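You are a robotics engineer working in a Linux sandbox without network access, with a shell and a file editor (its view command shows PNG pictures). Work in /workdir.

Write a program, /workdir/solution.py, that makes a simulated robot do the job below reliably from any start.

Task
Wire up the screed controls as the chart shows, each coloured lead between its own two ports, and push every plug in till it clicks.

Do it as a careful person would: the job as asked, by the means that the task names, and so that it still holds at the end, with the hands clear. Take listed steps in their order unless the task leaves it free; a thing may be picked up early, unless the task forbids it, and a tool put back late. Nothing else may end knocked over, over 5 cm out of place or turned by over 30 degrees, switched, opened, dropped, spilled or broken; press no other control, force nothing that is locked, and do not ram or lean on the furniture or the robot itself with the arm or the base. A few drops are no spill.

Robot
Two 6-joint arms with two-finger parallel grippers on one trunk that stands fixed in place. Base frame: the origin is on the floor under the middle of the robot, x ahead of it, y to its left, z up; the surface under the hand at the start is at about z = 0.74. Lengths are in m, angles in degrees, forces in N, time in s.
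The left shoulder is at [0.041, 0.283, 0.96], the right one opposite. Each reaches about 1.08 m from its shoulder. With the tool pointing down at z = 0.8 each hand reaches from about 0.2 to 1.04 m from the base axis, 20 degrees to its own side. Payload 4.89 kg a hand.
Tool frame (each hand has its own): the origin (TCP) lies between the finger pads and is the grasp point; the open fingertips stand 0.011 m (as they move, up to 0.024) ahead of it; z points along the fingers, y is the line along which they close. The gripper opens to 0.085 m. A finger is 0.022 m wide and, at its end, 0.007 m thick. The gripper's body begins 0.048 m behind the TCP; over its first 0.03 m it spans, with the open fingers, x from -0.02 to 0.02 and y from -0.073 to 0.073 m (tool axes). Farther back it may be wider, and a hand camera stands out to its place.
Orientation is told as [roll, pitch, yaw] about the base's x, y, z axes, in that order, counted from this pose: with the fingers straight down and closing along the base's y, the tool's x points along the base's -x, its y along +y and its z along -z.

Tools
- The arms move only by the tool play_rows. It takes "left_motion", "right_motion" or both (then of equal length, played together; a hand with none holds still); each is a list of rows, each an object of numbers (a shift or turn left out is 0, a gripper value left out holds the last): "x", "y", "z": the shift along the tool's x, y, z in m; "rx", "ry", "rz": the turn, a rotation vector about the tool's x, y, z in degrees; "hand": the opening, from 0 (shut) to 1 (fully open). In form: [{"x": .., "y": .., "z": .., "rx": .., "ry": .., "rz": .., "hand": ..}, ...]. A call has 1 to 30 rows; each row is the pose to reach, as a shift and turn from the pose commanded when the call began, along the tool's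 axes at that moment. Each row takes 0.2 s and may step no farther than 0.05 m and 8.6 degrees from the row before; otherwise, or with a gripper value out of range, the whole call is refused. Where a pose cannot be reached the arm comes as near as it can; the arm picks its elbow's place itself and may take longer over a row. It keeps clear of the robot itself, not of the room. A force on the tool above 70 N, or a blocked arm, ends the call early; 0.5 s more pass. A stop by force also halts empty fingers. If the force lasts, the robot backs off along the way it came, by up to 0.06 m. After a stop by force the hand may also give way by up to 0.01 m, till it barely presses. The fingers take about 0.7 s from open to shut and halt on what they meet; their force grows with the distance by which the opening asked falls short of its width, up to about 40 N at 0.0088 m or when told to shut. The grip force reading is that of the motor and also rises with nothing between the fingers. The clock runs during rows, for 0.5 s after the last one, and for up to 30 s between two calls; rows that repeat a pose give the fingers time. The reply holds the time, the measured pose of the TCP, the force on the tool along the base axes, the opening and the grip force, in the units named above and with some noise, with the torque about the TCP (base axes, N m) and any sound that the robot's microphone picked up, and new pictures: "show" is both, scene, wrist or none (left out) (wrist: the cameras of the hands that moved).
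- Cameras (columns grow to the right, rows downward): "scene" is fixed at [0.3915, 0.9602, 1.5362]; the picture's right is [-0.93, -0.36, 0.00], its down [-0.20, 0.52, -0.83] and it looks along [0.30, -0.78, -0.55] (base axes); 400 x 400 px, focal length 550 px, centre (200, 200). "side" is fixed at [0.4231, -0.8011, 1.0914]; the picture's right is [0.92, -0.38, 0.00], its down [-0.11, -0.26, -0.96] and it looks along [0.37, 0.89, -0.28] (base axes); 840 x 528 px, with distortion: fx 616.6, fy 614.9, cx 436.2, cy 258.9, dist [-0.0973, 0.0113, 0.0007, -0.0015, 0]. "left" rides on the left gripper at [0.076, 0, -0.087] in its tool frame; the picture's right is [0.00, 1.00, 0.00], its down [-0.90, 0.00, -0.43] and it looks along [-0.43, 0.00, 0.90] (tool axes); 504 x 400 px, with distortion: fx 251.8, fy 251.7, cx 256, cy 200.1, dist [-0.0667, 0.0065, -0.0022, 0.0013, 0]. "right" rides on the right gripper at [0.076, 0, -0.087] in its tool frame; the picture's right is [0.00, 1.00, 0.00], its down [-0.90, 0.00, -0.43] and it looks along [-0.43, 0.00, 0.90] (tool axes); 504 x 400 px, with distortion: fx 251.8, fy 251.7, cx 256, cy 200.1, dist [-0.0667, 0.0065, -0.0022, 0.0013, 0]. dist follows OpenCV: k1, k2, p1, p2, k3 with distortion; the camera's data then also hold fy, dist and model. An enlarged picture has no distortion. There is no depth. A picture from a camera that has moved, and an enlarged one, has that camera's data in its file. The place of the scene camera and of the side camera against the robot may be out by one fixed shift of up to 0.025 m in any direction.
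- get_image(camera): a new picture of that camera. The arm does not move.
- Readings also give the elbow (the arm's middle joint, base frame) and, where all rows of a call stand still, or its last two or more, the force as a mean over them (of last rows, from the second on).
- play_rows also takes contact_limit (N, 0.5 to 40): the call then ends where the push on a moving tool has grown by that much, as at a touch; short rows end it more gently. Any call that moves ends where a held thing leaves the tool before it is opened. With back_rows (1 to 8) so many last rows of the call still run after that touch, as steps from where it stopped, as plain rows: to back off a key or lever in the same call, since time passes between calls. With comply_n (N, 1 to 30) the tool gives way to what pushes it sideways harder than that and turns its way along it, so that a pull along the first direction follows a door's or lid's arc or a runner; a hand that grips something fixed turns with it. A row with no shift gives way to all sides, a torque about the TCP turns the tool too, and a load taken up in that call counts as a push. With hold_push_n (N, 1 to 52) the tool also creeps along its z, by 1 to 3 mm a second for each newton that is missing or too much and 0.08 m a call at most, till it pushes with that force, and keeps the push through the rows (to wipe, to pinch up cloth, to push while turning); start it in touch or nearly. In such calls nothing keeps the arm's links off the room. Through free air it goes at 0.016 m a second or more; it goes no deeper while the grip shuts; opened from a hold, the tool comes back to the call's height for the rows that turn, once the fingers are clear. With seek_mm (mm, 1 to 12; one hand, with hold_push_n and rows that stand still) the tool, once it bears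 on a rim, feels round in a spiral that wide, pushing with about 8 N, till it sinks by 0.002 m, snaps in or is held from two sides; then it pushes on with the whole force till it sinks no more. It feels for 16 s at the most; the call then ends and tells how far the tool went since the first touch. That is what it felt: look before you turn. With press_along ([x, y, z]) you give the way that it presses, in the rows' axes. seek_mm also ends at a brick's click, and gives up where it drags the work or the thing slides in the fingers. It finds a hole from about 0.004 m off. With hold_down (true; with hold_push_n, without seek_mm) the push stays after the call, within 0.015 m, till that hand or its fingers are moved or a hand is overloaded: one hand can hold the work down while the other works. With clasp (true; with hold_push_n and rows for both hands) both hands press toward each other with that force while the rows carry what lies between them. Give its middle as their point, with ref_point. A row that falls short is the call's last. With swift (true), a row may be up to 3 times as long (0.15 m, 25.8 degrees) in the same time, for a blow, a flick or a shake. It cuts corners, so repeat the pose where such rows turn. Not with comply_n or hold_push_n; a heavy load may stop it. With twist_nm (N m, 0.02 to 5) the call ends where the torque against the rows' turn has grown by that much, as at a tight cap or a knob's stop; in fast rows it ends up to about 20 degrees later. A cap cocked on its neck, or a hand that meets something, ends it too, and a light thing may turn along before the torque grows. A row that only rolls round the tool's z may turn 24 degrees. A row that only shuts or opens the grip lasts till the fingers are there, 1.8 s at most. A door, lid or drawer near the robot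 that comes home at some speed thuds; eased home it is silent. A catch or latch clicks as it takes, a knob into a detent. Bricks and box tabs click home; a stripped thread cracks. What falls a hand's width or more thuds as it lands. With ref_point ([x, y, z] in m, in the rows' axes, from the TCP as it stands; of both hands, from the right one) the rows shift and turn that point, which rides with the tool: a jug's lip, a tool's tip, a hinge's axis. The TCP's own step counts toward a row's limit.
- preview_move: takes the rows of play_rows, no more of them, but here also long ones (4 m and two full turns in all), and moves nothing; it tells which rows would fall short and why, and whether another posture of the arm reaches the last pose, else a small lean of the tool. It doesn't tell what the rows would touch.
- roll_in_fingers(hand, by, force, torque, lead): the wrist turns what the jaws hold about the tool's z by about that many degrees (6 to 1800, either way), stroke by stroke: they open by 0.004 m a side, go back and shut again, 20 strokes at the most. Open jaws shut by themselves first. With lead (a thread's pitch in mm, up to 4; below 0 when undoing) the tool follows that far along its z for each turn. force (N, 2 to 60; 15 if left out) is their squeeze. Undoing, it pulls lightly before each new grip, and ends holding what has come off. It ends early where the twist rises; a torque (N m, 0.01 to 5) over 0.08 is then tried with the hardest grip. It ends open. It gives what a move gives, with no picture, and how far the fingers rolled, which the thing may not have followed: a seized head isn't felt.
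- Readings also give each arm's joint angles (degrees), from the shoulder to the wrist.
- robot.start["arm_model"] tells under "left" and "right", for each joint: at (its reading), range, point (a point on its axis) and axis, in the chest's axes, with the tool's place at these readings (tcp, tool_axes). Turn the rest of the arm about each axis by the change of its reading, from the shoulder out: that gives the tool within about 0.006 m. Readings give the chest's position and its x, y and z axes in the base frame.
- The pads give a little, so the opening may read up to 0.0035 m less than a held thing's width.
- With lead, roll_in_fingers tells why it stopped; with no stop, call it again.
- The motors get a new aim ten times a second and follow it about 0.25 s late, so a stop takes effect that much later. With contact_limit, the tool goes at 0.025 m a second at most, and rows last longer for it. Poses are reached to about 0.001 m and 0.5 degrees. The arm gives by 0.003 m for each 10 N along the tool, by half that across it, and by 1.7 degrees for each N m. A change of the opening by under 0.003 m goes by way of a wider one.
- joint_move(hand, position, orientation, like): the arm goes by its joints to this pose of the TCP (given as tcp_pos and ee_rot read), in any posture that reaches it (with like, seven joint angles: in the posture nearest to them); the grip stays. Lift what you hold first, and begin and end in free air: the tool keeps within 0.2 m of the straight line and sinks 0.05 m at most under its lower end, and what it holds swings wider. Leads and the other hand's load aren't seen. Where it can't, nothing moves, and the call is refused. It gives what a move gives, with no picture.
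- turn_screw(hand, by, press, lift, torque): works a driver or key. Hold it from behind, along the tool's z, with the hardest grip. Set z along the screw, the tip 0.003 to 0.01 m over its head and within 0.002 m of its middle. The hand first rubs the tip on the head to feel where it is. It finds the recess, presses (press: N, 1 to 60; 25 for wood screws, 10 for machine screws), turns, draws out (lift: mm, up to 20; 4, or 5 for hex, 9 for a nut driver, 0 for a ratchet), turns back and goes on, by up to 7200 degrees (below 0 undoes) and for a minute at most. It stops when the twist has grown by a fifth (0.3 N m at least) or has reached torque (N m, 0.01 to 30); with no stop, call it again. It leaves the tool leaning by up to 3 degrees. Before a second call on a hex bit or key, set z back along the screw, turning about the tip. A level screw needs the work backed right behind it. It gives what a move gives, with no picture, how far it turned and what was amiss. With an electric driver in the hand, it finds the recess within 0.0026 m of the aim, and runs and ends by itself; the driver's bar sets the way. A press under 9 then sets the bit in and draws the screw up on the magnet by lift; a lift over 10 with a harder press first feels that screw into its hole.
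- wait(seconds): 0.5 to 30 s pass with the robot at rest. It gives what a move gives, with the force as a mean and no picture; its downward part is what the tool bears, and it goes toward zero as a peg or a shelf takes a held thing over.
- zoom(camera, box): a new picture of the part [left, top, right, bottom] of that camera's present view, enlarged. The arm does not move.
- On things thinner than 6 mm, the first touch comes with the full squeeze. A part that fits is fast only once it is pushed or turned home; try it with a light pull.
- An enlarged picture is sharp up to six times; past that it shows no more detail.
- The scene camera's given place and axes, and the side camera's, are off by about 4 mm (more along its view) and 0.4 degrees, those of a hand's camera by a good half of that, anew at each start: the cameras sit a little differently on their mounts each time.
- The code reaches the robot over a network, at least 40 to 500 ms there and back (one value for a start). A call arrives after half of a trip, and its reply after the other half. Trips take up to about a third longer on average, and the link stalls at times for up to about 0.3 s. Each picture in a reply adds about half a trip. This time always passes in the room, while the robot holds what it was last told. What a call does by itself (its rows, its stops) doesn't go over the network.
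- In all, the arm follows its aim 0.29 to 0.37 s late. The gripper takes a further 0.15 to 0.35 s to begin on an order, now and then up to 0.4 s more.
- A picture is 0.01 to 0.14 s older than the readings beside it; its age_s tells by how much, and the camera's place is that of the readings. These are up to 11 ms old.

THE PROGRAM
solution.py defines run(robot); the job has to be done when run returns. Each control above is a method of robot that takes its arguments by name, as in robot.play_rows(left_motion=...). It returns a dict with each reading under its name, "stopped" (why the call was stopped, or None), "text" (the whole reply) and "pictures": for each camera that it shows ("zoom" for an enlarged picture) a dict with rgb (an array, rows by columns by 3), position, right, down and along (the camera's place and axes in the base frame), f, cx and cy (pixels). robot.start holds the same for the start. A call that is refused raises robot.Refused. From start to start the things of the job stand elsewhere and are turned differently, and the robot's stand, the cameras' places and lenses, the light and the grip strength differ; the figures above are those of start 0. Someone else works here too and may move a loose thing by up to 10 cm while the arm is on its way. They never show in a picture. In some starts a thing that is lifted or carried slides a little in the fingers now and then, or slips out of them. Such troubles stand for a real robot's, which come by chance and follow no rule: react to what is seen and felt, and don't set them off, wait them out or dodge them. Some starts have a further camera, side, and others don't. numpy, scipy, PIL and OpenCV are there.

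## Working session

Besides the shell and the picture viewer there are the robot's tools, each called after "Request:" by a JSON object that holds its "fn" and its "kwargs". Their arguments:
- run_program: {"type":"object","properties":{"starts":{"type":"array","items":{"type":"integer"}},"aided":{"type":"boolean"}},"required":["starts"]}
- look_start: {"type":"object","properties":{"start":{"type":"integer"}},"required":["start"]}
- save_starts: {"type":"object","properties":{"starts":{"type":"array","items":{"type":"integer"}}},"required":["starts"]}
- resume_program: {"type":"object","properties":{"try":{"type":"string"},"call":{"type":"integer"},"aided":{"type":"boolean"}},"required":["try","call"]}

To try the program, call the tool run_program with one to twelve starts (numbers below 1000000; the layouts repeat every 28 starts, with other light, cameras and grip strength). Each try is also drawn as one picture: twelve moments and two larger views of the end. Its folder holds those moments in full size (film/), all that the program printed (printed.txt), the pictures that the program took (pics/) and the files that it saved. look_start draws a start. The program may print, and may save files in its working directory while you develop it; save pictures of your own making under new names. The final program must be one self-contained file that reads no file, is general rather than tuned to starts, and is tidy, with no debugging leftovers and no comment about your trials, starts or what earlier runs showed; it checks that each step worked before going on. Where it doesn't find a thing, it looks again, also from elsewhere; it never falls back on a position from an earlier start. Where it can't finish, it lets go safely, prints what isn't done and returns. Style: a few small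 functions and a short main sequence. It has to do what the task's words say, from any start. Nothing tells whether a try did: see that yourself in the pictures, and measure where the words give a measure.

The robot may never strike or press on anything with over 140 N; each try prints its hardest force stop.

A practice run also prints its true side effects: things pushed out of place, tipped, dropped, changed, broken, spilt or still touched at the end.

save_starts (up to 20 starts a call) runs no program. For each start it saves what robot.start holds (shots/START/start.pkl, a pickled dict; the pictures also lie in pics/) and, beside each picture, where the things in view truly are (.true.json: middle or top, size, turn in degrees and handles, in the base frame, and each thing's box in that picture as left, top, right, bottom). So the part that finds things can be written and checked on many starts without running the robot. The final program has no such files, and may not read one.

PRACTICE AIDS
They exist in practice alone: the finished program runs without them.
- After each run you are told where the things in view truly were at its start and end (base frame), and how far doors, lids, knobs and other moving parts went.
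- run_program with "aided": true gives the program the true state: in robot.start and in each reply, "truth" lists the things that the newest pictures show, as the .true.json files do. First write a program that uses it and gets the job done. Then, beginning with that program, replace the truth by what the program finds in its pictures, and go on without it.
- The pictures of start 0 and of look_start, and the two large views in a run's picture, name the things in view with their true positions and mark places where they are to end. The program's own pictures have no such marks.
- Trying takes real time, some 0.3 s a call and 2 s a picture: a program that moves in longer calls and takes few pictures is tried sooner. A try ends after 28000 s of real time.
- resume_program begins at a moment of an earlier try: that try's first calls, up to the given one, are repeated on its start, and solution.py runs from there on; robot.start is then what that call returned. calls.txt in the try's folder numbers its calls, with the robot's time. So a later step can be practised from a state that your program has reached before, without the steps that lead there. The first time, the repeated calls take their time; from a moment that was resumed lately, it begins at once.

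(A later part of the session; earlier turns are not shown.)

```bash
cd /workdir && wc -l src/*.py dev/*.py && cat dev/build.sh dev/shimhead.py dev/shim.py && cat src/1_head.py src/2_see.py
```

```text
   60 src/1_head.py
  167 src/2_see.py
  128 src/3_rig.py
  147 src/4_survey.py
  228 src/5_hands.py
   97 src/6_plan.py
   68 dev/base.py
   40 dev/col.py
   21 dev/kin.py
   16 dev/lib.py
   14 dev/mont.py
   28 dev/ports1.py
   24 dev/shim.py
   34 dev/shimhead.py
   13 dev/showlog.py
   27 dev/t1.py
   31 dev/t2.py
   24 dev/t3.py
   38 dev/x_collect.py
 1205 total
cd /workdir; cat src/1_head.py dev/shimhead.py src/[2-8]_*.py dev/shim.py > solution.py; python3 -c "import solution"
DEV = {"events": []}
def DBG(tag, rig, *a):
    r = rig.reading
    def f(x): return np.array2string(np.array(x) * 1e3, precision=1, suppress_small=True, separator=",").replace(" ", "")
    def true_near(colour, p):
        T = [t for t in (DEV.get("truth") or []) if t["name"] == colour + " plug"]
        return min(T, key=lambda t: np.linalg.norm(t["centre"] - p)) if T else None
    s = ""
    if tag == "bench":
        DEV["bench"] = (a[0].ports, a[0].wiring, rig.mount, rig.wood)
        s = f"{''.join(c[0] for c in a[0].wiring)} top {a[0].top:.4f} yaw {a[0].yaw:.2f} p0 {f(a[0].ports[0])}"
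    elif tag == "step":
        sc, plug, port = a[:3]
        s = f"{plug.colour} {f(plug.middle[:2])} yaw {plug.yaw:.0f} sc {plug.score:.2f} -> {port} | loose {''.join(p.colour[0] for p in sc.loose)} seated {sorted(sc.seated)} {a[3:] or ''}"
    elif tag == "grasp":
        plug, g, cost = a
        t = true_near(plug.colour, plug.middle)
        s = f"{f([g.along, g.across, g.opening, g.gap])} cost {cost:.2f} sc {plug.score:.2f}"
        if t: s += f" err {f((plug.middle - t['centre']) @ plug.axes)} yaw {(plug.yaw - t['yaw']) % 180 - 90:.0f} tilt {t['tilt']}"
    elif tag == "hold":
        hold, slide = a
        plug = hold.plug_at(rig.pose(hold.hand))
        t = true_near(plug.colour, plug.middle)
        s = f"{hold.hand[0]} lean {hold.lean} w {r[hold.hand + '_width']} slide {None if slide is None else round(slide * 1e3, 1)}"
        if t: s += f" true {f((t['centre'] - plug.middle) @ plug.axes)} tilt {t['tilt']}"
    elif tag in ("push", "seek", "harder"):
        s = f"missing {a[1] * 1e3:.1f} {rig.sounds} F {r[a[0].hand + '_force']} rot {r[a[0].hand + '_ee_rot']} {(r['stopped'] or '')[30:75]}"
    elif tag == "before":
        return
    else:
        s = " ".join(str(round(x, 4)) if isinstance(x, float) else str(x) for x in a)
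    line = f"{DEV.get('n')} t{r['clock']} {tag} {s}"
    DEV["events"].append(line)
    with open("events.txt", "a") as o: o.write(line + "\n")


# ======== dev shim
_run = run
def run(robot):
    import pickle, traceback
    log = []
    class Proxy:
        start = robot.start
        Refused = robot.Refused
        def __getattr__(self, name):
            def call(**kw):
                r = getattr(robot, name)(**kw)
                import inspect
                who = [f.function for f in inspect.stack(0)[1:6]]
                log.append((name, kw, {k: (v if k != "pictures" else {c: {a: b for a, b in p.items() if a != "rgb"} for c, p in v.items()}) for k, v in r.items()}, who))
                DEV["truth"] = r.get("truth") or DEV.get("truth")
                DEV["n"] = len(log)
                return r
            return call
    try:
        _run(Proxy())
    finally:
        pickle.dump((log, DEV), open("calls.pkl", "wb"))
"""Wire up the screed controls as the chart shows.

The hand cameras read the chart and find the ten ports. Then, plug by plug, a hand
looks closely, picks the plug up, pushes it into its port till it clicks and tries it
with a light pull. The bench is looked over anew after every step.
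"""
import re
from collections import Counter
from dataclasses import dataclass, replace

import cv2
import numpy as np
from scipy import ndimage
from scipy.optimize import least_squares
from scipy.spatial.transform import Rotation

SIDE = {"left": 1, "right": -1}
AHEAD, LEFT, UP = np.eye(3)
FINGERS_DOWN = np.diag([-1.0, 1.0, -1.0])
FULL_OPENING = 0.085
FINGERTIP = 0.024           # ahead of the TCP, with the fingers nearly shut
FINGER_HALF_WIDTH = 0.011
MAP_STEP = 0.001
HOVER = 0.075               # height of a close look above the grasp
CARRY = 0.055               # lift of a carried plug
LEANS = (0, 5, 10, 15)      # a forward lean lengthens the reach
MAX_STEPS = 16

# Hue (degrees) and saturation of each lead, measured against the wood of the bench.
COLOURS = {"red": (30, 0.34), "yellow": (84, 0.29), "blue": (-103, 0.37),
           "green": (-177, 0.20), "purple": (-78, 0.28)}

# Sizes of the parts. Along a plug, lengths count from its middle toward its pin.
PORT_COUNT = 10
PORT_HEIGHT = 0.036         # above the bench
CABLE_RADIUS = 0.0022
PLUG_RADIUS = 0.0075
PLUG_TAIL, BODY_REAR, BODY_FRONT, COLLAR_FRONT, PIN_TIP = -0.025, -0.013, 0.0075, 0.015, 0.025


class Setback(Exception):
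    """A step did not work; the hand lets go and the bench is looked over again."""


def unit(v):
    return v / np.linalg.norm(v, axis=-1, keepdims=True)


def frame(yaw, pitch=0.0):
    """Columns: ahead, left and up for a heading and a nose-up pitch in degrees."""
    return Rotation.from_euler("yz", [-pitch, yaw], degrees=True).as_matrix()


def grid(origin, first, firsts, second, seconds):
    """Points origin + a * first + b * second, with a down the rows and b along them."""
    return origin + firsts[:, None, None] * first + seconds[None, :, None] * second


def turn_between(yaw, other):
    return (other - yaw + 180) % 360 - 180


# ---------------------------------------------------------------- pictures

class View:
    """A hand camera's picture, placed in the base frame with its mount's error taken out."""

    def __init__(self, picture, mount=np.zeros(6), wood=None):
        self.picture, self.wood = picture, wood
        self.rgb = picture["rgb"]
        axes = np.column_stack([picture[k] for k in ("right", "down", "along")])
        self.position = picture["position"] + axes @ mount[:3]
        self.axes = axes @ Rotation.from_rotvec(mount[3:]).as_matrix()
        self.focal = np.array([picture["f"], picture.get("fy", picture["f"])])
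        self.centre = np.array([picture["cx"], picture["cy"]]) - 0.5
        self.dist = np.asarray(picture.get("dist", np.zeros(5)), float)

    def project(self, points):
        d = (np.asarray(points) - self.position) @ self.axes
        x, y = np.moveaxis(np.clip(d[..., :2] / np.maximum(d[..., 2:], 1e-3), -1.6, 1.6), -1, 0)
        k1, k2, p1, p2, k3 = self.dist
        r2 = x * x + y * y
        s = 1 + r2 * (k1 + r2 * (k2 + r2 * k3))
        bent = [x * s + 2 * p1 * x * y + p2 * (r2 + 2 * x * x), y * s + p1 * (r2 + 2 * y * y) + 2 * p2 * x * y]
        return self.centre + self.focal * np.stack(bent, -1)

    def at_height(self, points, z):
        """Where the lines of sight through the points reach the height z."""
        d = points - self.position
        return self.position + d * (z - self.position[2]) / d[..., 2:]

    def sample(self, points):
        """The colours seen at an array (rows by columns by 3) of points; black outside the picture."""
        return cv2.remap(np.float32(self.rgb), self.project(points).astype(np.float32), None, cv2.INTER_LINEAR)

    def chroma(self, points):
        """Colour as a complex number, 0 for wood and for black, and brightness, 1 for wood."""
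        r, g, b = np.moveaxis(self.sample(points) / self.wood, -1, 0)
        return ((r - g) / 2 ** 0.5 + 1j * (r + g - 2 * b) / 6 ** 0.5) / 3, (r + g + b) / 3

    def cover(self, points, dimmest=0.2):
        """For each colour, how fully (0 to 1) a lead of that colour fills each point."""
        chroma, light = self.chroma(points)
        chroma = chroma / np.maximum(light, dimmest)
        off = {c: abs(np.angle(chroma * np.exp(-1j * np.radians(hue)), deg=True)) for c, (hue, _) in COLOURS.items()}
        nearest = np.minimum(np.min(list(off.values()), axis=0), 20)
        return {c: np.clip((abs(chroma) / full - 0.3) / 0.4, 0, 1) * (off[c] <= nearest)
                for c, (_, full) in COLOURS.items()}


def find_holes(view, face_x, height):
    """Points on the sight lines to the ports: dark discs, each inside a lighter nut."""
    step = 0.0004
    points = grid(np.array([face_x, view.position[1], height]), UP, np.arange(-0.04, 0.04, step),
                  LEFT, np.arange(-0.45, 0.45, step))
    light = cv2.GaussianBlur(np.log(view.sample(points).max(-1) + 8), (0, 0), 1)
    radius = np.hypot(*np.mgrid[-20:21, -20:21]) * step
    nut = cv2.erode(light, np.uint8(abs(radius - 0.0068) < 0.0003))
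    score = cv2.GaussianBlur(nut - cv2.dilate(light, np.uint8(radius < 0.0017)), (0, 0), 1)
    holes = []
    for i, j in np.argwhere((score == ndimage.maximum_filter(score, 41)) & (score > 0.3)):
        if 20 <= i < len(light) - 20 and 20 <= j < light.shape[1] - 20:
            near = np.s_[i - 20:i + 21, j - 20:j + 21]
            dark = np.maximum(nut[i, j] - score[i, j] / 2 - light[near], 0) * (radius < 0.0034)
            holes.append(np.tensordot(dark, points[near], 2) / dark.sum())
    return holes


def read_chart(view, behind_x):
    """The lead colour at each port, left to right, from a line that cuts all ten drawn lead ends."""
    votes = Counter()
    step, names = 0.0007, list(COLOURS)
    for slope in np.linspace(-0.08, 0.08, 9):
        points = grid(np.array([behind_x, 0, 0]), UP, np.arange(0.8, 1.05, 0.002),
                      np.array([0, -1.0, slope]), np.arange(-0.6, 0.6, step))
        cover = np.stack(list(view.cover(points).values()))
        for line in np.moveaxis(cover, 1, 0):
            runs = [r for r, in ndimage.find_objects(ndimage.label(line.max(0) > 0.4)[0])]
            ends = [names[line[:, r].sum(1).argmax()] for r in runs if 0.001 < (r.stop - r.start) * step < 0.007]
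            if sorted(ends) == sorted(names * 2):
                votes[tuple(ends)] += 1
    ranked = votes.most_common(2) + [(None, 0)] * 2
    return ranked[0][0] if ranked[0][1] >= 4 + 3 * ranked[1][1] else None


# ---------------------------------------------------------------- plugs

@dataclass
class Plug:
    colour: str
    middle: np.ndarray
    yaw: float
    score: float = 0.0

    @property
    def axes(self):
        return frame(self.yaw)

    def point(self, along):
        return self.middle + np.multiply.outer(along, self.axes[:, 0])

    def local(self, points):
        """How far the points lie ahead of the plug's middle, and how far to its left."""
        offsets = (points - self.middle) @ self.axes
        return offsets[..., 0], offsets[..., 1]


def plug_template(yaw):
    """Weights that give 1 on a plug with this heading, and little on cables or on a plug the other way round."""
    steps = np.arange(-32, 33) * MAP_STEP
    along, across = Plug("", np.zeros(3), yaw).local(grid(np.zeros(3), AHEAD, steps, LEFT, steps))
    body, aside = (along > BODY_REAR - 0.001) & (along < BODY_FRONT), abs(across)
    tail = (along > -0.031) & (along < -0.016) & (aside < np.interp(along, [-0.029, BODY_REAR], [CABLE_RADIUS, 0.0045]))
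    parts = [(0.8, body & (aside > 0.002) & (aside < 0.007)),
             (0.2, tail),
             (-0.35, (along > 0.010) & (along < 0.020) & (aside < 0.006)),
             (-0.35, (along > -0.026) & (along < -0.017) & (abs(aside - 0.008) < 0.0025)),
             (-0.35, body & (abs(aside - 0.0105) < 0.0025))]
    return np.float32(sum(weight * part / part.sum() for weight, part in parts))


HEADINGS = np.arange(-180, 180, 6)
TEMPLATES = [plug_template(yaw) for yaw in HEADINGS]


def find_plugs(colour, cover, points):
    """Plugs of one colour in a map of the bench (rows along x, columns along y), best first."""
    cover = np.float32(cover)
    solid = cv2.blur(cover, (11, 11))
    padded, plugs = np.pad(cover, 44), []
    for _ in range(6):
        i, j = np.unravel_index(solid.argmax(), solid.shape)
        if solid[i, j] < 0.5:
            break
        scores = np.stack([cv2.matchTemplate(padded[i:i + 89, j:j + 89], t, cv2.TM_CCORR) for t in TEMPLATES])
        k, di, dj = np.unravel_index(scores.argmax(), scores.shape)
        near = np.argwhere(scores > scores.max() - 0.025) - [k, di, dj]
        near[:, 0] = (near[:, 0] + 30) % 60 - 30
        turn, *shift = near[abs(near).max(1) <= 4].mean(0)
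        middle = points[i, j] + np.array([di - 12 + shift[0], dj - 12 + shift[1], 0]) * MAP_STEP
        plugs.append(Plug(colour, middle, HEADINGS[k] + 6 * turn, scores.max()))
        cv2.circle(solid, (int(j), int(i)), 13, 0, -1)
    return distinct([p for p in plugs if p.score > 0.55])


def distinct(plugs):
    """The plugs, best first, without repeated sightings of the same one."""
    kept = []
    for plug in sorted(plugs, key=lambda p: -p.score):
        if all(np.linalg.norm(p.point(-0.003) - plug.point(-0.003)) > 0.0125 for p in kept):
            kept.append(plug)
    return kept


def crown(plug, alongs):
    """Points on top of a plug's body, a row for each distance along it."""
    angles = np.radians(np.linspace(-30, 30, 9))
    return plug.point(alongs)[:, None] + PLUG_RADIUS * np.c_[0 * angles, np.sin(angles), np.cos(angles)] @ plug.axes.T


def slide_of(view, plug):
    """How far ahead of its expected place a plug's coloured body ends; None if it is not there."""
    step = 0.0002
    alongs = np.arange(-0.022, 0.028, step)
    profile = view.cover(crown(plug, alongs), dimmest=0.08)[plug.colour].mean(1)
    edge = np.correlate(profile, np.r_[np.full(50, 1 / 50), np.full(15, -1 / 15)])
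    return alongs[edge.argmax() + 50] - BODY_FRONT if edge.max() > 0.45 else None
```

```bash
cd /workdir && cat src/3_rig.py src/4_survey.py
```

```text
# ---------------------------------------------------------------- the robot

@dataclass
class Pose:
    position: np.ndarray
    axes: np.ndarray

    def shifted(self, by):
        return Pose(self.position + by, self.axes)

    def at_height(self, z):
        return self.shifted(UP * (z - self.position[2]))

    def step_to(self, other):
        """Shift (m) and turn (degrees) to the other pose, in this one's axes."""
        turn = Rotation.from_matrix(self.axes.T @ other.axes).as_rotvec(degrees=True)
        return np.r_[self.axes.T @ (other.position - self.position), turn]

    def after(self, step):
        turn = Rotation.from_rotvec(step[3:], degrees=True).as_matrix()
        return Pose(self.position + self.axes @ step[:3], self.axes @ turn)


def tool_pose(position, yaw=0.0, lean=0.0):
    """Fingers down, leaning forward by lean, with the camera on the side opposite to the heading."""
    return Pose(np.array(position, float), frame(yaw, lean) @ FINGERS_DOWN)


def trace(pose, waypoints, stride):
    """Poses, one for each row, along straight lines through the waypoints."""
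    poses = []
    for target in waypoints:
        step = pose.step_to(target)
        count = int(max(1, np.ceil(np.linalg.norm(step[:3]) / stride), np.ceil(np.linalg.norm(step[3:]) / 8)))
        poses += [pose.after(step * k / count) for k in range(1, count + 1)]
        pose = target
    return poses


class Rig:
    """The robot, with its commanded poses, its last readings and what is known of its cameras."""

    def __init__(self, robot):
        self.robot, self.reading, self.sounds = robot, robot.start, []
        self.aim = {hand: self.pose(hand) for hand in SIDE}
        self.mount = {hand: np.zeros(6) for hand in SIDE}
        self.wood = {hand: None for hand in SIDE}

    def pose(self, hand):
        turn = Rotation.from_euler("xyz", self.reading[hand + "_ee_rot"], degrees=True).as_matrix()
        return Pose(np.array(self.reading[hand + "_tcp_pos"], float), turn @ FINGERS_DOWN)

    def play(self, rows, **options):
        """Play each hand's rows; tells whether they ran to their end."""
        self.reading = self.robot.play_rows(**{hand + "_motion": r for hand, r in rows.items()}, **options)
        self.sounds += re.findall(r"\w+", " ".join(re.findall(r"heard:(.*)", self.reading["text"])))
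        if self.reading["stopped"]:
            self.aim.update({hand: self.pose(hand) for hand in rows})
        return not self.reading["stopped"]

    def move(self, paths, stride=0.045, opening=None, **options):
        """Take each hand through its waypoints, all at once; tells whether nothing stopped them."""
        poses = {hand: trace(self.aim[hand], path, stride) for hand, path in paths.items()}
        count = max(map(len, poses.values())) + 1
        grip = {} if opening is None else {"hand": opening / FULL_OPENING}
        for first in range(0, count, 30):
            rows = {}
            for hand, path in poses.items():
                part = [path[min(k, len(path) - 1)] for k in range(first, min(first + 30, count))]
                steps = [self.aim[hand].step_to(pose).tolist() for pose in part]
                rows[hand] = [dict(zip(("x", "y", "z", "rx", "ry", "rz"), step), **grip) for step in steps]
                self.aim[hand] = part[-1]
            if not self.play(rows, **options):
                return False
        return True

    def settle(self, hand, target, within=0.0008):
        """Go to a pose in free air, and take out what the arm misses it by."""
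        self.move({hand: [target]})
        for _ in range(2):
            miss = self.pose(hand).step_to(target)
            if np.linalg.norm(miss[:3]) < within and np.linalg.norm(miss[3:]) < 1:
                break
            self.aim[hand] = self.pose(hand)
            self.move({hand: [target]})

    def grip(self, hand, opening):
        """Set the opening, and give the width that the fingers come to."""
        self.play({hand: [{"hand": opening / FULL_OPENING}] * 2})
        return self.reading[hand + "_width"]

    def reaches(self, hand, pose):
        """Whether the arm gets there with its elbow still a little bent and its wrist within range."""
        base = np.array(self.robot.start["arm_model"][hand]["point"][0]) + self.reading["chest position"]
        x, y, z = pose.position - 0.242 * pose.axes[:, 2] - base
        stretch = np.hypot(np.sqrt(max(x * x + y * y - 0.134 ** 2, 0)) - 0.1, z)
        heading = np.degrees(np.arctan2(-pose.axes[1, 0], -pose.axes[0, 0]))
        bearing = np.degrees(np.arctan2(y, x) + SIDE[hand] * np.arcsin(0.134 / max(np.hypot(x, y), 0.134)))
        return stretch < 0.805 and abs(heading - bearing) < 165

    def look(self, hand):
        picture = self.robot.get_image(camera=hand)["pictures"][hand]
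        return View(picture, self.mount[hand], self.wood[hand])

    def zoom(self, hand, points):
        """An enlarged picture that takes in the points."""
        pixels = self.lens(hand).project(points)
        size = self.lens(hand).rgb.shape[1::-1]
        low = np.clip(pixels.min(0), 0, np.subtract(size, 40))
        high = np.clip(pixels.max(0), low + 40, size)
        picture = self.robot.zoom(camera=hand, box=[int(v) for v in np.r_[low, high]])["pictures"]["zoom"]
        return View(picture, self.mount[hand], self.wood[hand])

    def lens(self, hand):
        """The hand's first picture, moved to where the camera is now; good for aiming a zoom."""
        first = self.robot.start["pictures"][hand]
        then, now = tool_pose(self.robot.start[hand + "_tcp_pos"]), self.pose(hand)
        then.axes = Rotation.from_euler("xyz", self.robot.start[hand + "_ee_rot"], degrees=True).as_matrix() @ then.axes
        turn = now.axes @ then.axes.T
        moved = {k: turn @ first[k] for k in ("right", "down", "along")}
        return View({**first, **moved, "position": now.position + turn @ (first["position"] - then.position)},
                    self.mount[hand])


def box_around(centre, half):
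    return centre + np.array([[a, b, c] for a in (-1, 1) for b in (-1, 1) for c in (-1, 1)]) * half


# ---------------------------------------------------------------- the survey

def group_holes(views, face_x, height):
    """Rough places of the ports, left to right, and sightings (view, port number, pixel) of them."""
    found = [(view, hole) for view in views for hole in find_holes(view, face_x, height)]
    found = [(view, hole, view.at_height(hole, height)) for view, hole in found]
    if not found:
        return np.zeros((0, 3)), []
    middle_x = np.median([place[0] for _, _, place in found])
    found = sorted((f for f in found if abs(f[2][0] - middle_x) < 0.017), key=lambda f: -f[2][1])
    numbers = np.cumsum(np.r_[0, -np.diff([place[1] for _, _, place in found]) > 0.025])
    places = np.array([np.mean([f[2] for f, n in zip(found, numbers) if n == k], 0) for k in range(numbers[-1] + 1)])
    return places, [(view, n, view.project(hole)) for (view, hole, _), n in zip(found, numbers)]


def adjust(places, sightings, hand_of):
    """Fit the ports, in one level row, together with the errors of both cameras' mounts."""
    def unpack(q):
        mounts = dict(zip(SIDE, q[:12].reshape(2, 6) * np.repeat([0.003, 0.005], 3)))
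        y = places[:, 1] + 0.01 * q[15:]
        x = places[:, 0].mean() + 0.01 * q[12] + 0.05 * q[13] * (y - y.mean())
        return mounts, np.c_[x, y, places[:, 2] + 0.01 * q[14]]

    def misses(q):
        mounts, ports = unpack(q)
        views = {view: View(view.picture, mounts[hand]) for view, hand in hand_of.items()}
        return np.r_[np.ravel([views[view].project(ports[n]) - pixel for view, n, pixel in sightings]) / 0.25, q]

    rough = least_squares(misses, np.zeros(15 + len(places)), loss="soft_l1", f_scale=4)
    fit = least_squares(misses, rough.x, loss="cauchy", f_scale=3)
    return *unpack(fit.x), np.median(abs(fit.fun[:2 * len(sightings)])) * 0.25


@dataclass
class Bench:
    """What stays put: the ports from left to right, the way into them, and the chart's colour for each."""
    ports: np.ndarray
    wiring: tuple = ()

    @property
    def top(self):
        return self.ports[0, 2] - PORT_HEIGHT

    @property
    def yaw(self):
        x, y, _ = self.ports[0] - self.ports[-1]
        return np.degrees(np.arctan2(-x, y))

    def clearance(self, points):
        """How far the points are in front of the boxes."""
        return (self.ports[0] - points) @ frame(self.yaw)[:, 0]

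    def seat(self, port):
        """The plug as it sits in a port once it has clicked."""
        return Plug(self.wiring[port], self.ports[port] - COLLAR_FRONT * frame(self.yaw)[:, 0], self.yaw)


def mirrored(rig, x, y, z, yaw=0, lean=0, middle=0.0):
    """Take both hands, open, to poses that mirror each other, and give their pictures."""
    rig.move({hand: [tool_pose([x, middle + s * y, z], s * yaw, lean)] for hand, s in SIDE.items()}, opening=FULL_OPENING)
    return {rig.look(hand): hand for hand in SIDE}


def find_ports(rig):
    """Look at the row of boxes from several sides; this also calibrates the hand cameras."""
    for middle, back in ((0, 0), (0.08, 0.04), (-0.08, 0.04)):
        hand_of = {}
        for x, y, z, yaw, lean in ((0.80, 0.38, 0.89, -35, 15), (0.80, 0.20, 0.88, 30, 15), (0.76, 0.2, 1.0, 0, 55)):
            hand_of.update(mirrored(rig, x - back, y, z, yaw, lean, middle))
        places, sightings = group_holes(list(hand_of), 0.89, 0.74 + PORT_HEIGHT)
        seen_twice = np.flatnonzero(np.bincount([n for _, n, _ in sightings], minlength=1) >= 2)
        if len(places) > PORT_COUNT and len(seen_twice) == PORT_COUNT:
            sightings = [(view, list(seen_twice).index(n), pixel) for view, n, pixel in sightings if n in seen_twice]
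            places = places[seen_twice]
        if len(places) == PORT_COUNT:
            mounts, ports, error = adjust(places, sightings, hand_of)
            if error < 0.5:
                rig.mount = mounts
                return Bench(ports)
    raise Setback("the ten ports were not found")


def measure_wood(rig, bench):
    """Note the colour of the bench in each camera, as the reference for all other colours."""
    for hand in SIDE:
        points = grid(bench.ports.mean(0) - PORT_HEIGHT * UP, -AHEAD, np.arange(0.03, 0.24, 0.004),
                      LEFT, np.arange(-0.45, 0.45, 0.004))
        seen = rig.look(hand).sample(points).reshape(-1, 3)
        rig.wood[hand] = np.median(seen[seen.min(1) > 0], 0)


def find_wiring(rig, bench):
    """Read the chart behind the boxes."""
    centre = bench.ports.mean(0) + [0.26, 0, 0.15]
    for x, z, lean in ((0.76, 1.0, 60), (0.70, 1.1, 55), (0.80, 1.05, 65)):
        rig.move({hand: [tool_pose([x, s * 0.2, z], -s * 12, lean)] for hand, s in SIDE.items()})
        for shift in (0, 0.12, -0.12):
            for hand in SIDE:
                wiring = read_chart(rig.zoom(hand, box_around(centre + shift * LEFT, [0, 0.26, 0.07])), centre[0])
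                if wiring:
                    return wiring
    raise Setback("the chart could not be read")


def lookout(bench, hand, shift=np.zeros(3)):
    """The pose from which a hand's camera overlooks its half of the bench."""
    return tool_pose(bench.ports.mean(0) * [1, 0.5, 1] + [-0.13, SIDE[hand] * 0.22, 0.25] + shift)


@dataclass
class Scene:
    """The leads as last seen from above."""
    points: np.ndarray
    cover: dict
    loose: list
    seated: set


def overlook(rig, bench, seated, shift=np.zeros(3)):
    """Map the leads with both cameras, and check that the seated plugs are still in."""
    rig.move({hand: [lookout(bench, hand, shift)] for hand in SIDE}, opening=FULL_OPENING)
    views = {hand: rig.look(hand) for hand in SIDE}
    origin = bench.ports.mean(0) + (PLUG_RADIUS - PORT_HEIGHT) * UP
    points = grid(origin, AHEAD, np.arange(-0.34, 0, MAP_STEP), LEFT, np.arange(-0.62, 0.62, MAP_STEP))
    divide = np.mean([view.position[1] for view in views.values()])
    cover, found = {colour: np.zeros(points.shape[:2]) for colour in COLOURS}, []
    for hand, view in views.items():
        own, free = SIDE[hand] * (points[..., 1] - divide), bench.clearance(points) > 0.002
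        for port in seated:
            for spot in view.at_height(bench.seat(port).point(np.array([-0.018, -0.008, 0.002])), origin[2]):
                free &= np.linalg.norm(points - spot, axis=-1) > 0.011
        for colour, part in view.cover(points).items():
            found += find_plugs(colour, part * free * (own > -0.08), points)
            cover[colour] += part * free * (own >= 0)
    seated = {port for port in seated if still_in(views["left" if bench.ports[port, 1] > divide else "right"], bench, port)}
    loose = []
    for colour in COLOURS:
        wanted = sum(c == colour and port not in seated for port, c in enumerate(bench.wiring))
        loose += distinct([plug for plug in found if plug.colour == colour])[:wanted]
    return Scene(points, cover, loose, seated)


def still_in(view, bench, port):
    seat = bench.seat(port)
    return view.cover(crown(seat, np.linspace(-0.011, 0.003, 8)))[seat.colour].mean() > 0.4
```

```bash
cd /workdir && cat src/5_hands.py src/6_plan.py; cat dev/lib.py dev/mont.py
```

```text
# ---------------------------------------------------------------- handling a plug

@dataclass
class Grasp:
    """Where the fingers come down round a plug."""
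    along: float = -0.003
    across: float = 0.0
    opening: float = 0.030
    gap: float = 0.0015     # between fingertips and bench

    def pose(self, bench, plug, lean):
        axes = tool_pose(np.zeros(3), plug.yaw, lean).axes
        spot = plug.point(self.along) + self.across * plug.axes[:, 1]
        tip_height = bench.top + self.gap + FINGER_HALF_WIDTH * abs(np.sin(np.radians(lean)))
        return Pose(spot + axes[:, 2] * ((tip_height - spot[2]) / axes[2, 2] - FINGERTIP), axes)


@dataclass
class Hold:
    """A plug in a hand: where its middle is in the tool's axes, and how the tool leans over it."""
    hand: str
    colour: str
    middle: np.ndarray
    lean: float

    def pose_for(self, plug):
        """The tool's pose that puts the held plug at the place of this one."""
        axes = tool_pose(np.zeros(3), plug.yaw, self.lean).axes
        return Pose(plug.middle - axes @ self.middle, axes)

    def plug_at(self, pose):
        yaw = np.degrees(np.arctan2(-pose.axes[0, 1], pose.axes[1, 1]))
        return Plug(self.colour, pose.position + pose.axes @ self.middle, yaw)


def hold_of(hand, pose, plug, lean):
    """The hold that shutting the fingers in this pose gives; they centre the plug."""
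    return Hold(hand, plug.colour, (plug.middle - pose.position) @ pose.axes * [1, 0, 1], lean)


def way_to_carry(rig, bench, plug, goal):
    """The hand, and its least lean, that can both pick the plug up and bring it to the goal; or None."""
    for lean in LEANS:
        for hand in sorted(SIDE, key=lambda h: -SIDE[h] * (plug.middle[1] + goal.middle[1])):
            pose = Grasp().pose(bench, plug, lean)
            end = hold_of(hand, pose, plug, lean).pose_for(goal).shifted(0.008 * goal.axes[:, 0])
            if rig.reaches(hand, pose.shifted(HOVER * UP)) and rig.reaches(hand, end):
                return hand, lean
    return None


def approach(rig, bench, hand, pose):
    """Bring a hand, half open, to a pose over the bench while the other one makes room."""
    other, = set(SIDE) - {hand}
    aside = lookout(bench, other, np.array([-0.14, SIDE[other] * 0.22, 0]))
    rig.move({hand: [pose], other: [aside]}, opening=0.05)


def look_closely(rig, bench, hand, plug, lean):
    """Hover over a plug till it is seen where it was expected; gives it, and the picture."""
    steps = np.arange(-0.05, 0.05, MAP_STEP)
    for _ in range(3):
        approach(rig, bench, hand, Grasp().pose(bench, plug, lean).shifted(HOVER * UP))
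        view = rig.zoom(hand, box_around(plug.middle, [0.05, 0.05, 0]))
        points = grid(plug.middle, AHEAD, steps, LEFT, steps)
        seen = find_plugs(plug.colour, view.cover(points)[plug.colour] * (bench.clearance(points) > 0.002), points)
        if not seen:
            break
        before, plug = plug, min(seen, key=lambda p: np.linalg.norm(p.middle - plug.middle))
        if np.linalg.norm(plug.middle - before.middle) < 0.012 and abs(turn_between(before.yaw, plug.yaw)) < 20:
            return plug, view
    raise Setback(f"the {plug.colour} plug is not where it was seen")


def strays(cover, points, plug):
    """The points at which a cover map shows anything but this plug."""
    along, across = plug.local(points)
    itself = (abs(across) < 0.0105) & (along < 0.018)
    return points[sum(part * ~(itself & (colour == plug.colour)) for colour, part in cover.items()) > 0.5]


def plan_grasp(bench, scene, plug, clutter):
    """The best way to put the fingers down round a plug amid clutter, and its cost: 1 or more means no way."""
    bodies = [p.point(np.linspace(-0.010, 0.012, 5)) for p in scene.loose if np.linalg.norm(p.middle - plug.middle) > 0.012]
    body_u, body_v = plug.local(np.concatenate(bodies + [np.full((1, 3), 9.0)]))
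    raised = [bench.seat(port).point(np.linspace(-0.035, 0.012, 8)) for port in scene.seated]
    raised_u, raised_v = plug.local(np.concatenate(raised + [np.full((1, 3), 9.0)]))
    u, v = plug.local(clutter)
    lying_on = np.sum((abs(v) < 0.005) & (u > BODY_REAR) & (u < BODY_FRONT + 0.003))

    def cost(g):
        def distance(us, vs, thickness):
            outside = [abs(us - g.along) - FINGER_HALF_WIDTH, abs(vs - g.across) - g.opening / 2 - thickness]
            return np.hypot(*np.maximum(outside, 0))

        corners = [plug.point(g.along + a) + (g.across + b * (g.opening / 2 + 0.028)) * plug.axes[:, 1]
                   for a in (-0.013, 0.013) for b in (-1, 1)]
        swept = np.sum(distance(u, v, 0.007) < 0.0015)
        return (abs(g.along + 0.003) * 15 + abs(g.across) * 15 + (0.030 - g.opening) * 12 + lying_on / 25
                + (swept / 12 if g.gap < 0.004 else 0.4 + swept / 1000)
                + 250 * max(0, PLUG_RADIUS - distance(body_u, body_v, 0.007).min())
                + 40 * max(0, PLUG_RADIUS - distance(body_u, body_v, 0.014).min())
                + 500 * max(0, PLUG_RADIUS + 0.002 - distance(raised_u, raised_v, 0.016).min())
                + 500 * max(0, 0.002 - bench.clearance(np.array(corners)).min()))

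    options = [Grasp(along, k * (opening - 0.019) / 2, opening, gap) for along in (-0.003, -0.007, -0.011, 0.001)
               for opening in (0.030, 0.025, 0.021) for k in (0, -1, 1) for gap in (0.0015, 0.005)]
    best = min(options, key=cost)
    return best, cost(best)


def come_down(rig, hand, pose, opening):
    """Lower the fingers gently to a pose; gives how far short of it they were stopped."""
    rig.move({hand: [pose.shifted(0.05 * UP)]}, opening=opening)
    rig.settle(hand, pose.shifted(0.05 * UP))
    if not rig.move({hand: [pose]}, stride=0.01, contact_limit=3.5):
        return rig.pose(hand).position[2] - pose.position[2]
    rig.settle(hand, pose)
    return 0.0


def check_hold(rig, hold):
    """Look between the fingers; gives the hold with any slide of the plug taken in."""
    plug = hold.plug_at(rig.pose(hold.hand))
    view = rig.zoom(hold.hand, box_around(plug.middle, [0.028, 0.02, 0.005]))
    slide = slide_of(view, plug)
    DBG("hold", rig, hold, slide)
    if slide is None or not 0.012 < rig.reading[hold.hand + "_width"] < 0.0165:
        raise Setback(f"the {hold.colour} plug is not in the fingers")
    cover = view.cover(crown(plug, np.linspace(BODY_REAR, BODY_FRONT - 0.002, 20) + slide))
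    if sum(part.mean() for colour, part in cover.items() if colour != hold.colour) > 0.15:
        raise Setback(f"another lead lies across the {hold.colour} plug")
    return hold_of(hold.hand, rig.pose(hold.hand), replace(plug, middle=plug.point(slide)), hold.lean)


def pick_up(rig, bench, scene, plug, hand, lean):
    """Grip a plug's body from above and lift it clear of the seated plugs."""
    plug, view = look_closely(rig, bench, hand, plug, lean)
    steps = np.arange(-0.04, 0.04, MAP_STEP)
    points = grid(plug.middle - 0.004 * UP, AHEAD, steps, LEFT, steps)
    clutter = strays(view.cover(points), points, plug)
    grasp, cost = plan_grasp(bench, scene, plug, clutter[bench.clearance(clutter) > 0.002])
    DBG("grasp", rig, plug, grasp, cost)
    if cost >= 1:
        raise Setback(f"there is no room for the fingers at the {plug.colour} plug")
    short = come_down(rig, hand, grasp.pose(bench, plug, lean), grasp.opening)
    if short + grasp.gap > 0.0058:
        raise Setback(f"something is in the way at the {plug.colour} plug")
    hold = hold_of(hand, rig.pose(hand), plug, lean)
    rig.grip(hand, 0)
    hold = check_hold(rig, hold)
    rig.move({hand: [rig.aim[hand].shifted(CARRY * UP)]}, stride=0.02)
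    return hold


def bring(rig, hold, place):
    """Carry the held plug, high enough to clear the others, to above a place."""
    above = hold.pose_for(place).at_height(rig.aim[hold.hand].position[2])
    if not rig.move({hold.hand: [above]}, stride=0.025):
        raise Setback(f"the {hold.colour} lead is caught")


def let_go(rig, hand):
    """Open the fingers a little and draw them straight up."""
    if rig.reading[hand + "_width"] < 0.02:
        rig.aim[hand] = rig.pose(hand)
        rig.grip(hand, rig.reading[hand + "_width"] + 0.011)
    rig.move({hand: [rig.aim[hand].shifted(0.07 * UP)]}, stride=0.025)


def put_down(rig, hold, place):
    bring(rig, hold, place)
    rig.move({hold.hand: [hold.pose_for(place).shifted(0.0005 * UP)]}, stride=0.01, contact_limit=4)
    let_go(rig, hold.hand)


def push_home(rig, hold, seat):
    """Push the plug in along its port's axis, feeling for the hole if need be; tells whether it clicked."""
    hand, home, inward = hold.hand, hold.pose_for(seat), seat.axes[:, 0]

    def missing():
        return (home.position - rig.pose(hand).position) @ inward

    def clicked():
        return [sound for sound in rig.sounds if sound in ("snap", "click", "pop")][-1:] in (["snap"], ["click"])

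    rig.sounds.clear()
    rig.move({hand: [home.shifted(0.007 * inward)]}, stride=0.002, contact_limit=17)
    DBG("push", rig, hold, missing())
    if not clicked() and missing() > 0.004:
        rig.play({hand: [{}] * 3}, hold_push_n=20, seek_mm=8, press_along=(inward @ rig.aim[hand].axes).tolist())
        DBG("seek", rig, hold, missing())
    if not clicked() and missing() < 0.007:
        rig.aim[hand] = rig.pose(hand)
        rig.move({hand: [rig.aim[hand].shifted((max(missing(), 0) + 0.010) * inward)]}, stride=0.002, contact_limit=26)
        DBG("harder", rig, hold, missing())
    return clicked()


def ease(rig, hand, inward, pull):
    """Step the tool along a plug's axis till it pulls with about that force (N); tells whether the plug stayed."""
    start = rig.pose(hand).position
    for _ in range(4):
        rig.play({hand: [{}] * 3})
        excess = pull - np.dot(rig.reading[hand + "_mean force"], inward)
        if excess < 1:
            break
        rig.move({hand: [rig.aim[hand].shifted(-min(excess / 3500, 0.006) * inward)]}, stride=0.003)
    DBG("ease", rig, hand, excess, (start - rig.pose(hand).position) @ inward)
    return (start - rig.pose(hand).position) @ inward < 0.002 and "pop" not in rig.sounds


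def plug_in(rig, bench, hold, port):
    """Seat the held plug in a port and try it with a light pull; tells whether it is fast."""
    seat = bench.seat(port)
    before = replace(seat, middle=seat.point(COLLAR_FRONT - PIN_TIP - 0.008))
    bring(rig, hold, before)
    for _ in range(2):
        rig.move({hold.hand: [hold.pose_for(before)]}, stride=0.015)
        hold = check_hold(rig, hold)
        rig.settle(hold.hand, hold.pose_for(before))
        DBG("before", rig, hold, port)
        if push_home(rig, hold, seat) and ease(rig, hold.hand, seat.axes[:, 0], 3):
            return True
        rig.move({hold.hand: [rig.pose(hold.hand).shifted(-0.018 * seat.axes[:, 0])]}, stride=0.004)
    return False


# ---------------------------------------------------------------- what to do next

def shadow(bench, port):
    """Points under the plug, and the first stretch of cable, that will stand out of a port."""
    return bench.seat(port).point(np.arange(-0.14, 0.01, 0.005))


def distance_to(point, points):
    return np.linalg.norm((points - point)[..., :2], axis=-1).min(initial=9.0)


def free_place(rig, bench, scene, plug, hand, port):
    """An open place on the bench, toward the port, at which this hand can lay the plug down."""
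    taken = sum(scene.cover.values()) > 0.4
    along, across = plug.local(scene.points)
    taken &= ~((abs(across) < 0.012) & (abs(along) < 0.04) & (scene.cover[plug.colour] > 0.4))
    room = ndimage.minimum_filter(ndimage.distance_transform_edt(~taken) * MAP_STEP, (41, 1))
    seat = bench.seat(port)
    options = []
    for middle, free in zip(scene.points[::10, ::10].reshape(-1, 3), room[::10, ::10].ravel()):
        if 0.07 < bench.clearance(middle) < 0.2 and abs(middle[1] - seat.middle[1]) < 0.25:
            under = min([distance_to(middle, shadow(bench, p)) for p in scene.seated] + [0.04])
            options.append((abs(middle[1] - seat.middle[1]) - 12 * min(free, 0.03) - 8 * under, Plug(plug.colour, middle, seat.yaw)))
    for _, place in sorted(options, key=lambda option: option[0]):
        if rig.reaches(hand, Grasp().pose(bench, place, 0).shifted(HOVER * UP)) and way_to_carry(rig, bench, place, seat):
            return place
    return plug


def step_cost(rig, bench, scene, plug, port):
    """How awkward it is to take this plug to this port now."""
    seat = bench.seat(port)
    others = [p for p in scene.loose if p is not plug]
    near = np.linalg.norm(scene.points - plug.middle, axis=-1) < 0.05
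    clutter = strays({colour: part[near] for colour, part in scene.cover.items()}, scene.points[near], plug)
    crowding = plan_grasp(bench, scene, plug, clutter)[1]
    cost = 2 * crowding if crowding < 1 else 6
    cost += 1.5 * sum(distance_to(p.middle, shadow(bench, port)) < 0.028 for p in others)
    cost += 0 if way_to_carry(rig, bench, plug, seat) else 1
    for partner in (p for p in others if p.colour == plug.colour):
        other_port, = [k for k, colour in enumerate(bench.wiring) if colour == plug.colour and k != port]
        crossed = (plug.middle[1] > partner.middle[1]) != (port < other_port)
        cost += 0.5 + 2 * crossed + 8 * max(0, np.linalg.norm(partner.point(PLUG_TAIL) - seat.point(PLUG_TAIL)) - 0.25)
    return cost


def work_on(rig, bench, scene, plug, port):
    """Take a plug to its port, or else nearer to it; tells whether it is now seated."""
    direct = way_to_carry(rig, bench, plug, bench.seat(port))
    way = direct or way_to_carry(rig, bench, plug, plug)
    if not way:
        raise Setback(f"the {plug.colour} plug is out of reach")
    hold = pick_up(rig, bench, scene, plug, *way)
    if direct and plug_in(rig, bench, hold, port):
        let_go(rig, hold.hand)
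        return True
    rig.move({hold.hand: [rig.aim[hold.hand].at_height(bench.top + FINGERTIP + CARRY)]}, stride=0.02)
    put_down(rig, hold, free_place(rig, bench, scene, plug, hold.hand, port))
    return False


def wire_up(rig, bench, seated):
    """Seat plug after plug, noting the ports that are done in seated."""
    failures = Counter()
    for _ in range(MAX_STEPS):
        scene = overlook(rig, bench, seated)
        seated &= scene.seated
        if len(seated) == PORT_COUNT:
            return
        steps = [(plug, port) for plug in scene.loose for port, colour in enumerate(bench.wiring)
                 if colour == plug.colour and port not in seated]
        if not steps:
            return
        plug, port = min(steps, key=lambda step: step_cost(rig, bench, scene, *step) + 2 * failures[step[1]])
        DBG("step", rig, scene, plug, port)
        try:
            if work_on(rig, bench, scene, plug, port):
                seated.add(port)
        except Setback as setback:
            DBG("setback", rig, setback)
            failures[port] += 1
            for hand in SIDE:
                if rig.aim[hand].position[2] < bench.top + 0.1:
                    let_go(rig, hand)


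def run(robot):
    rig, seated = Rig(robot), set()
    bench = find_ports(rig)
    rig.move({hand: [lookout(bench, hand)] for hand in SIDE})
    measure_wood(rig, bench)
    bench.wiring = find_wiring(rig, bench)
    DBG("bench", rig, bench)
    wire_up(rig, bench, seated)
    print("seated", len(seated))
import sys,pickle,glob,time,json,os
sys.path.insert(0,'/workdir/dev')
from mont import mont
exec(''.join(open(f).read() for f in sorted(glob.glob('/workdir/src/[1-8]_*.py'))))
X=np.array([1.,0,0]);Y=np.array([0,1.,0])
def load(d):
    log,dev=pickle.load(open(d+'/calls.pkl','rb'))
    fs=sorted(f for f in glob.glob(d+'/pics/*.png') if not os.path.basename(f).startswith('000'))
    k=0
    for n,e in enumerate(log):
        for c,p in e[2].get('pictures',{}).items():
            p['file']=fs[k] if k<len(fs) else None;k+=1
    return log,dev
def pic(e):
    p=dict(list(e[2]['pictures'].values())[0]);p['rgb']=cv2.imread(p['file'])[...,::-1];return p
def DBG(*a): pass
import sys,cv2,numpy as np,os
def mont(ims,cols,labels=None):
    h=max(i.shape[0] for i in ims); w=max(i.shape[1] for i in ims)
    rows=(len(ims)+cols-1)//cols
    o=np.zeros((rows*h,cols*w,3),np.uint8)
    for k,i in enumerate(ims):
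        i=i.copy()
        if labels: cv2.putText(i,str(labels[k]),(4,18),0,0.6,(0,255,255),2)
        o[k//cols*h:k//cols*h+i.shape[0],k%cols*w:k%cols*w+i.shape[1]]=i
    return o
if __name__=='__main__':
    out,cols=sys.argv[1],int(sys.argv[2])
    fs=sys.argv[3:]
    cv2.imwrite(out,mont([cv2.imread(f) for f in fs],cols,[os.path.basename(f)[:-4] for f in fs]))
```

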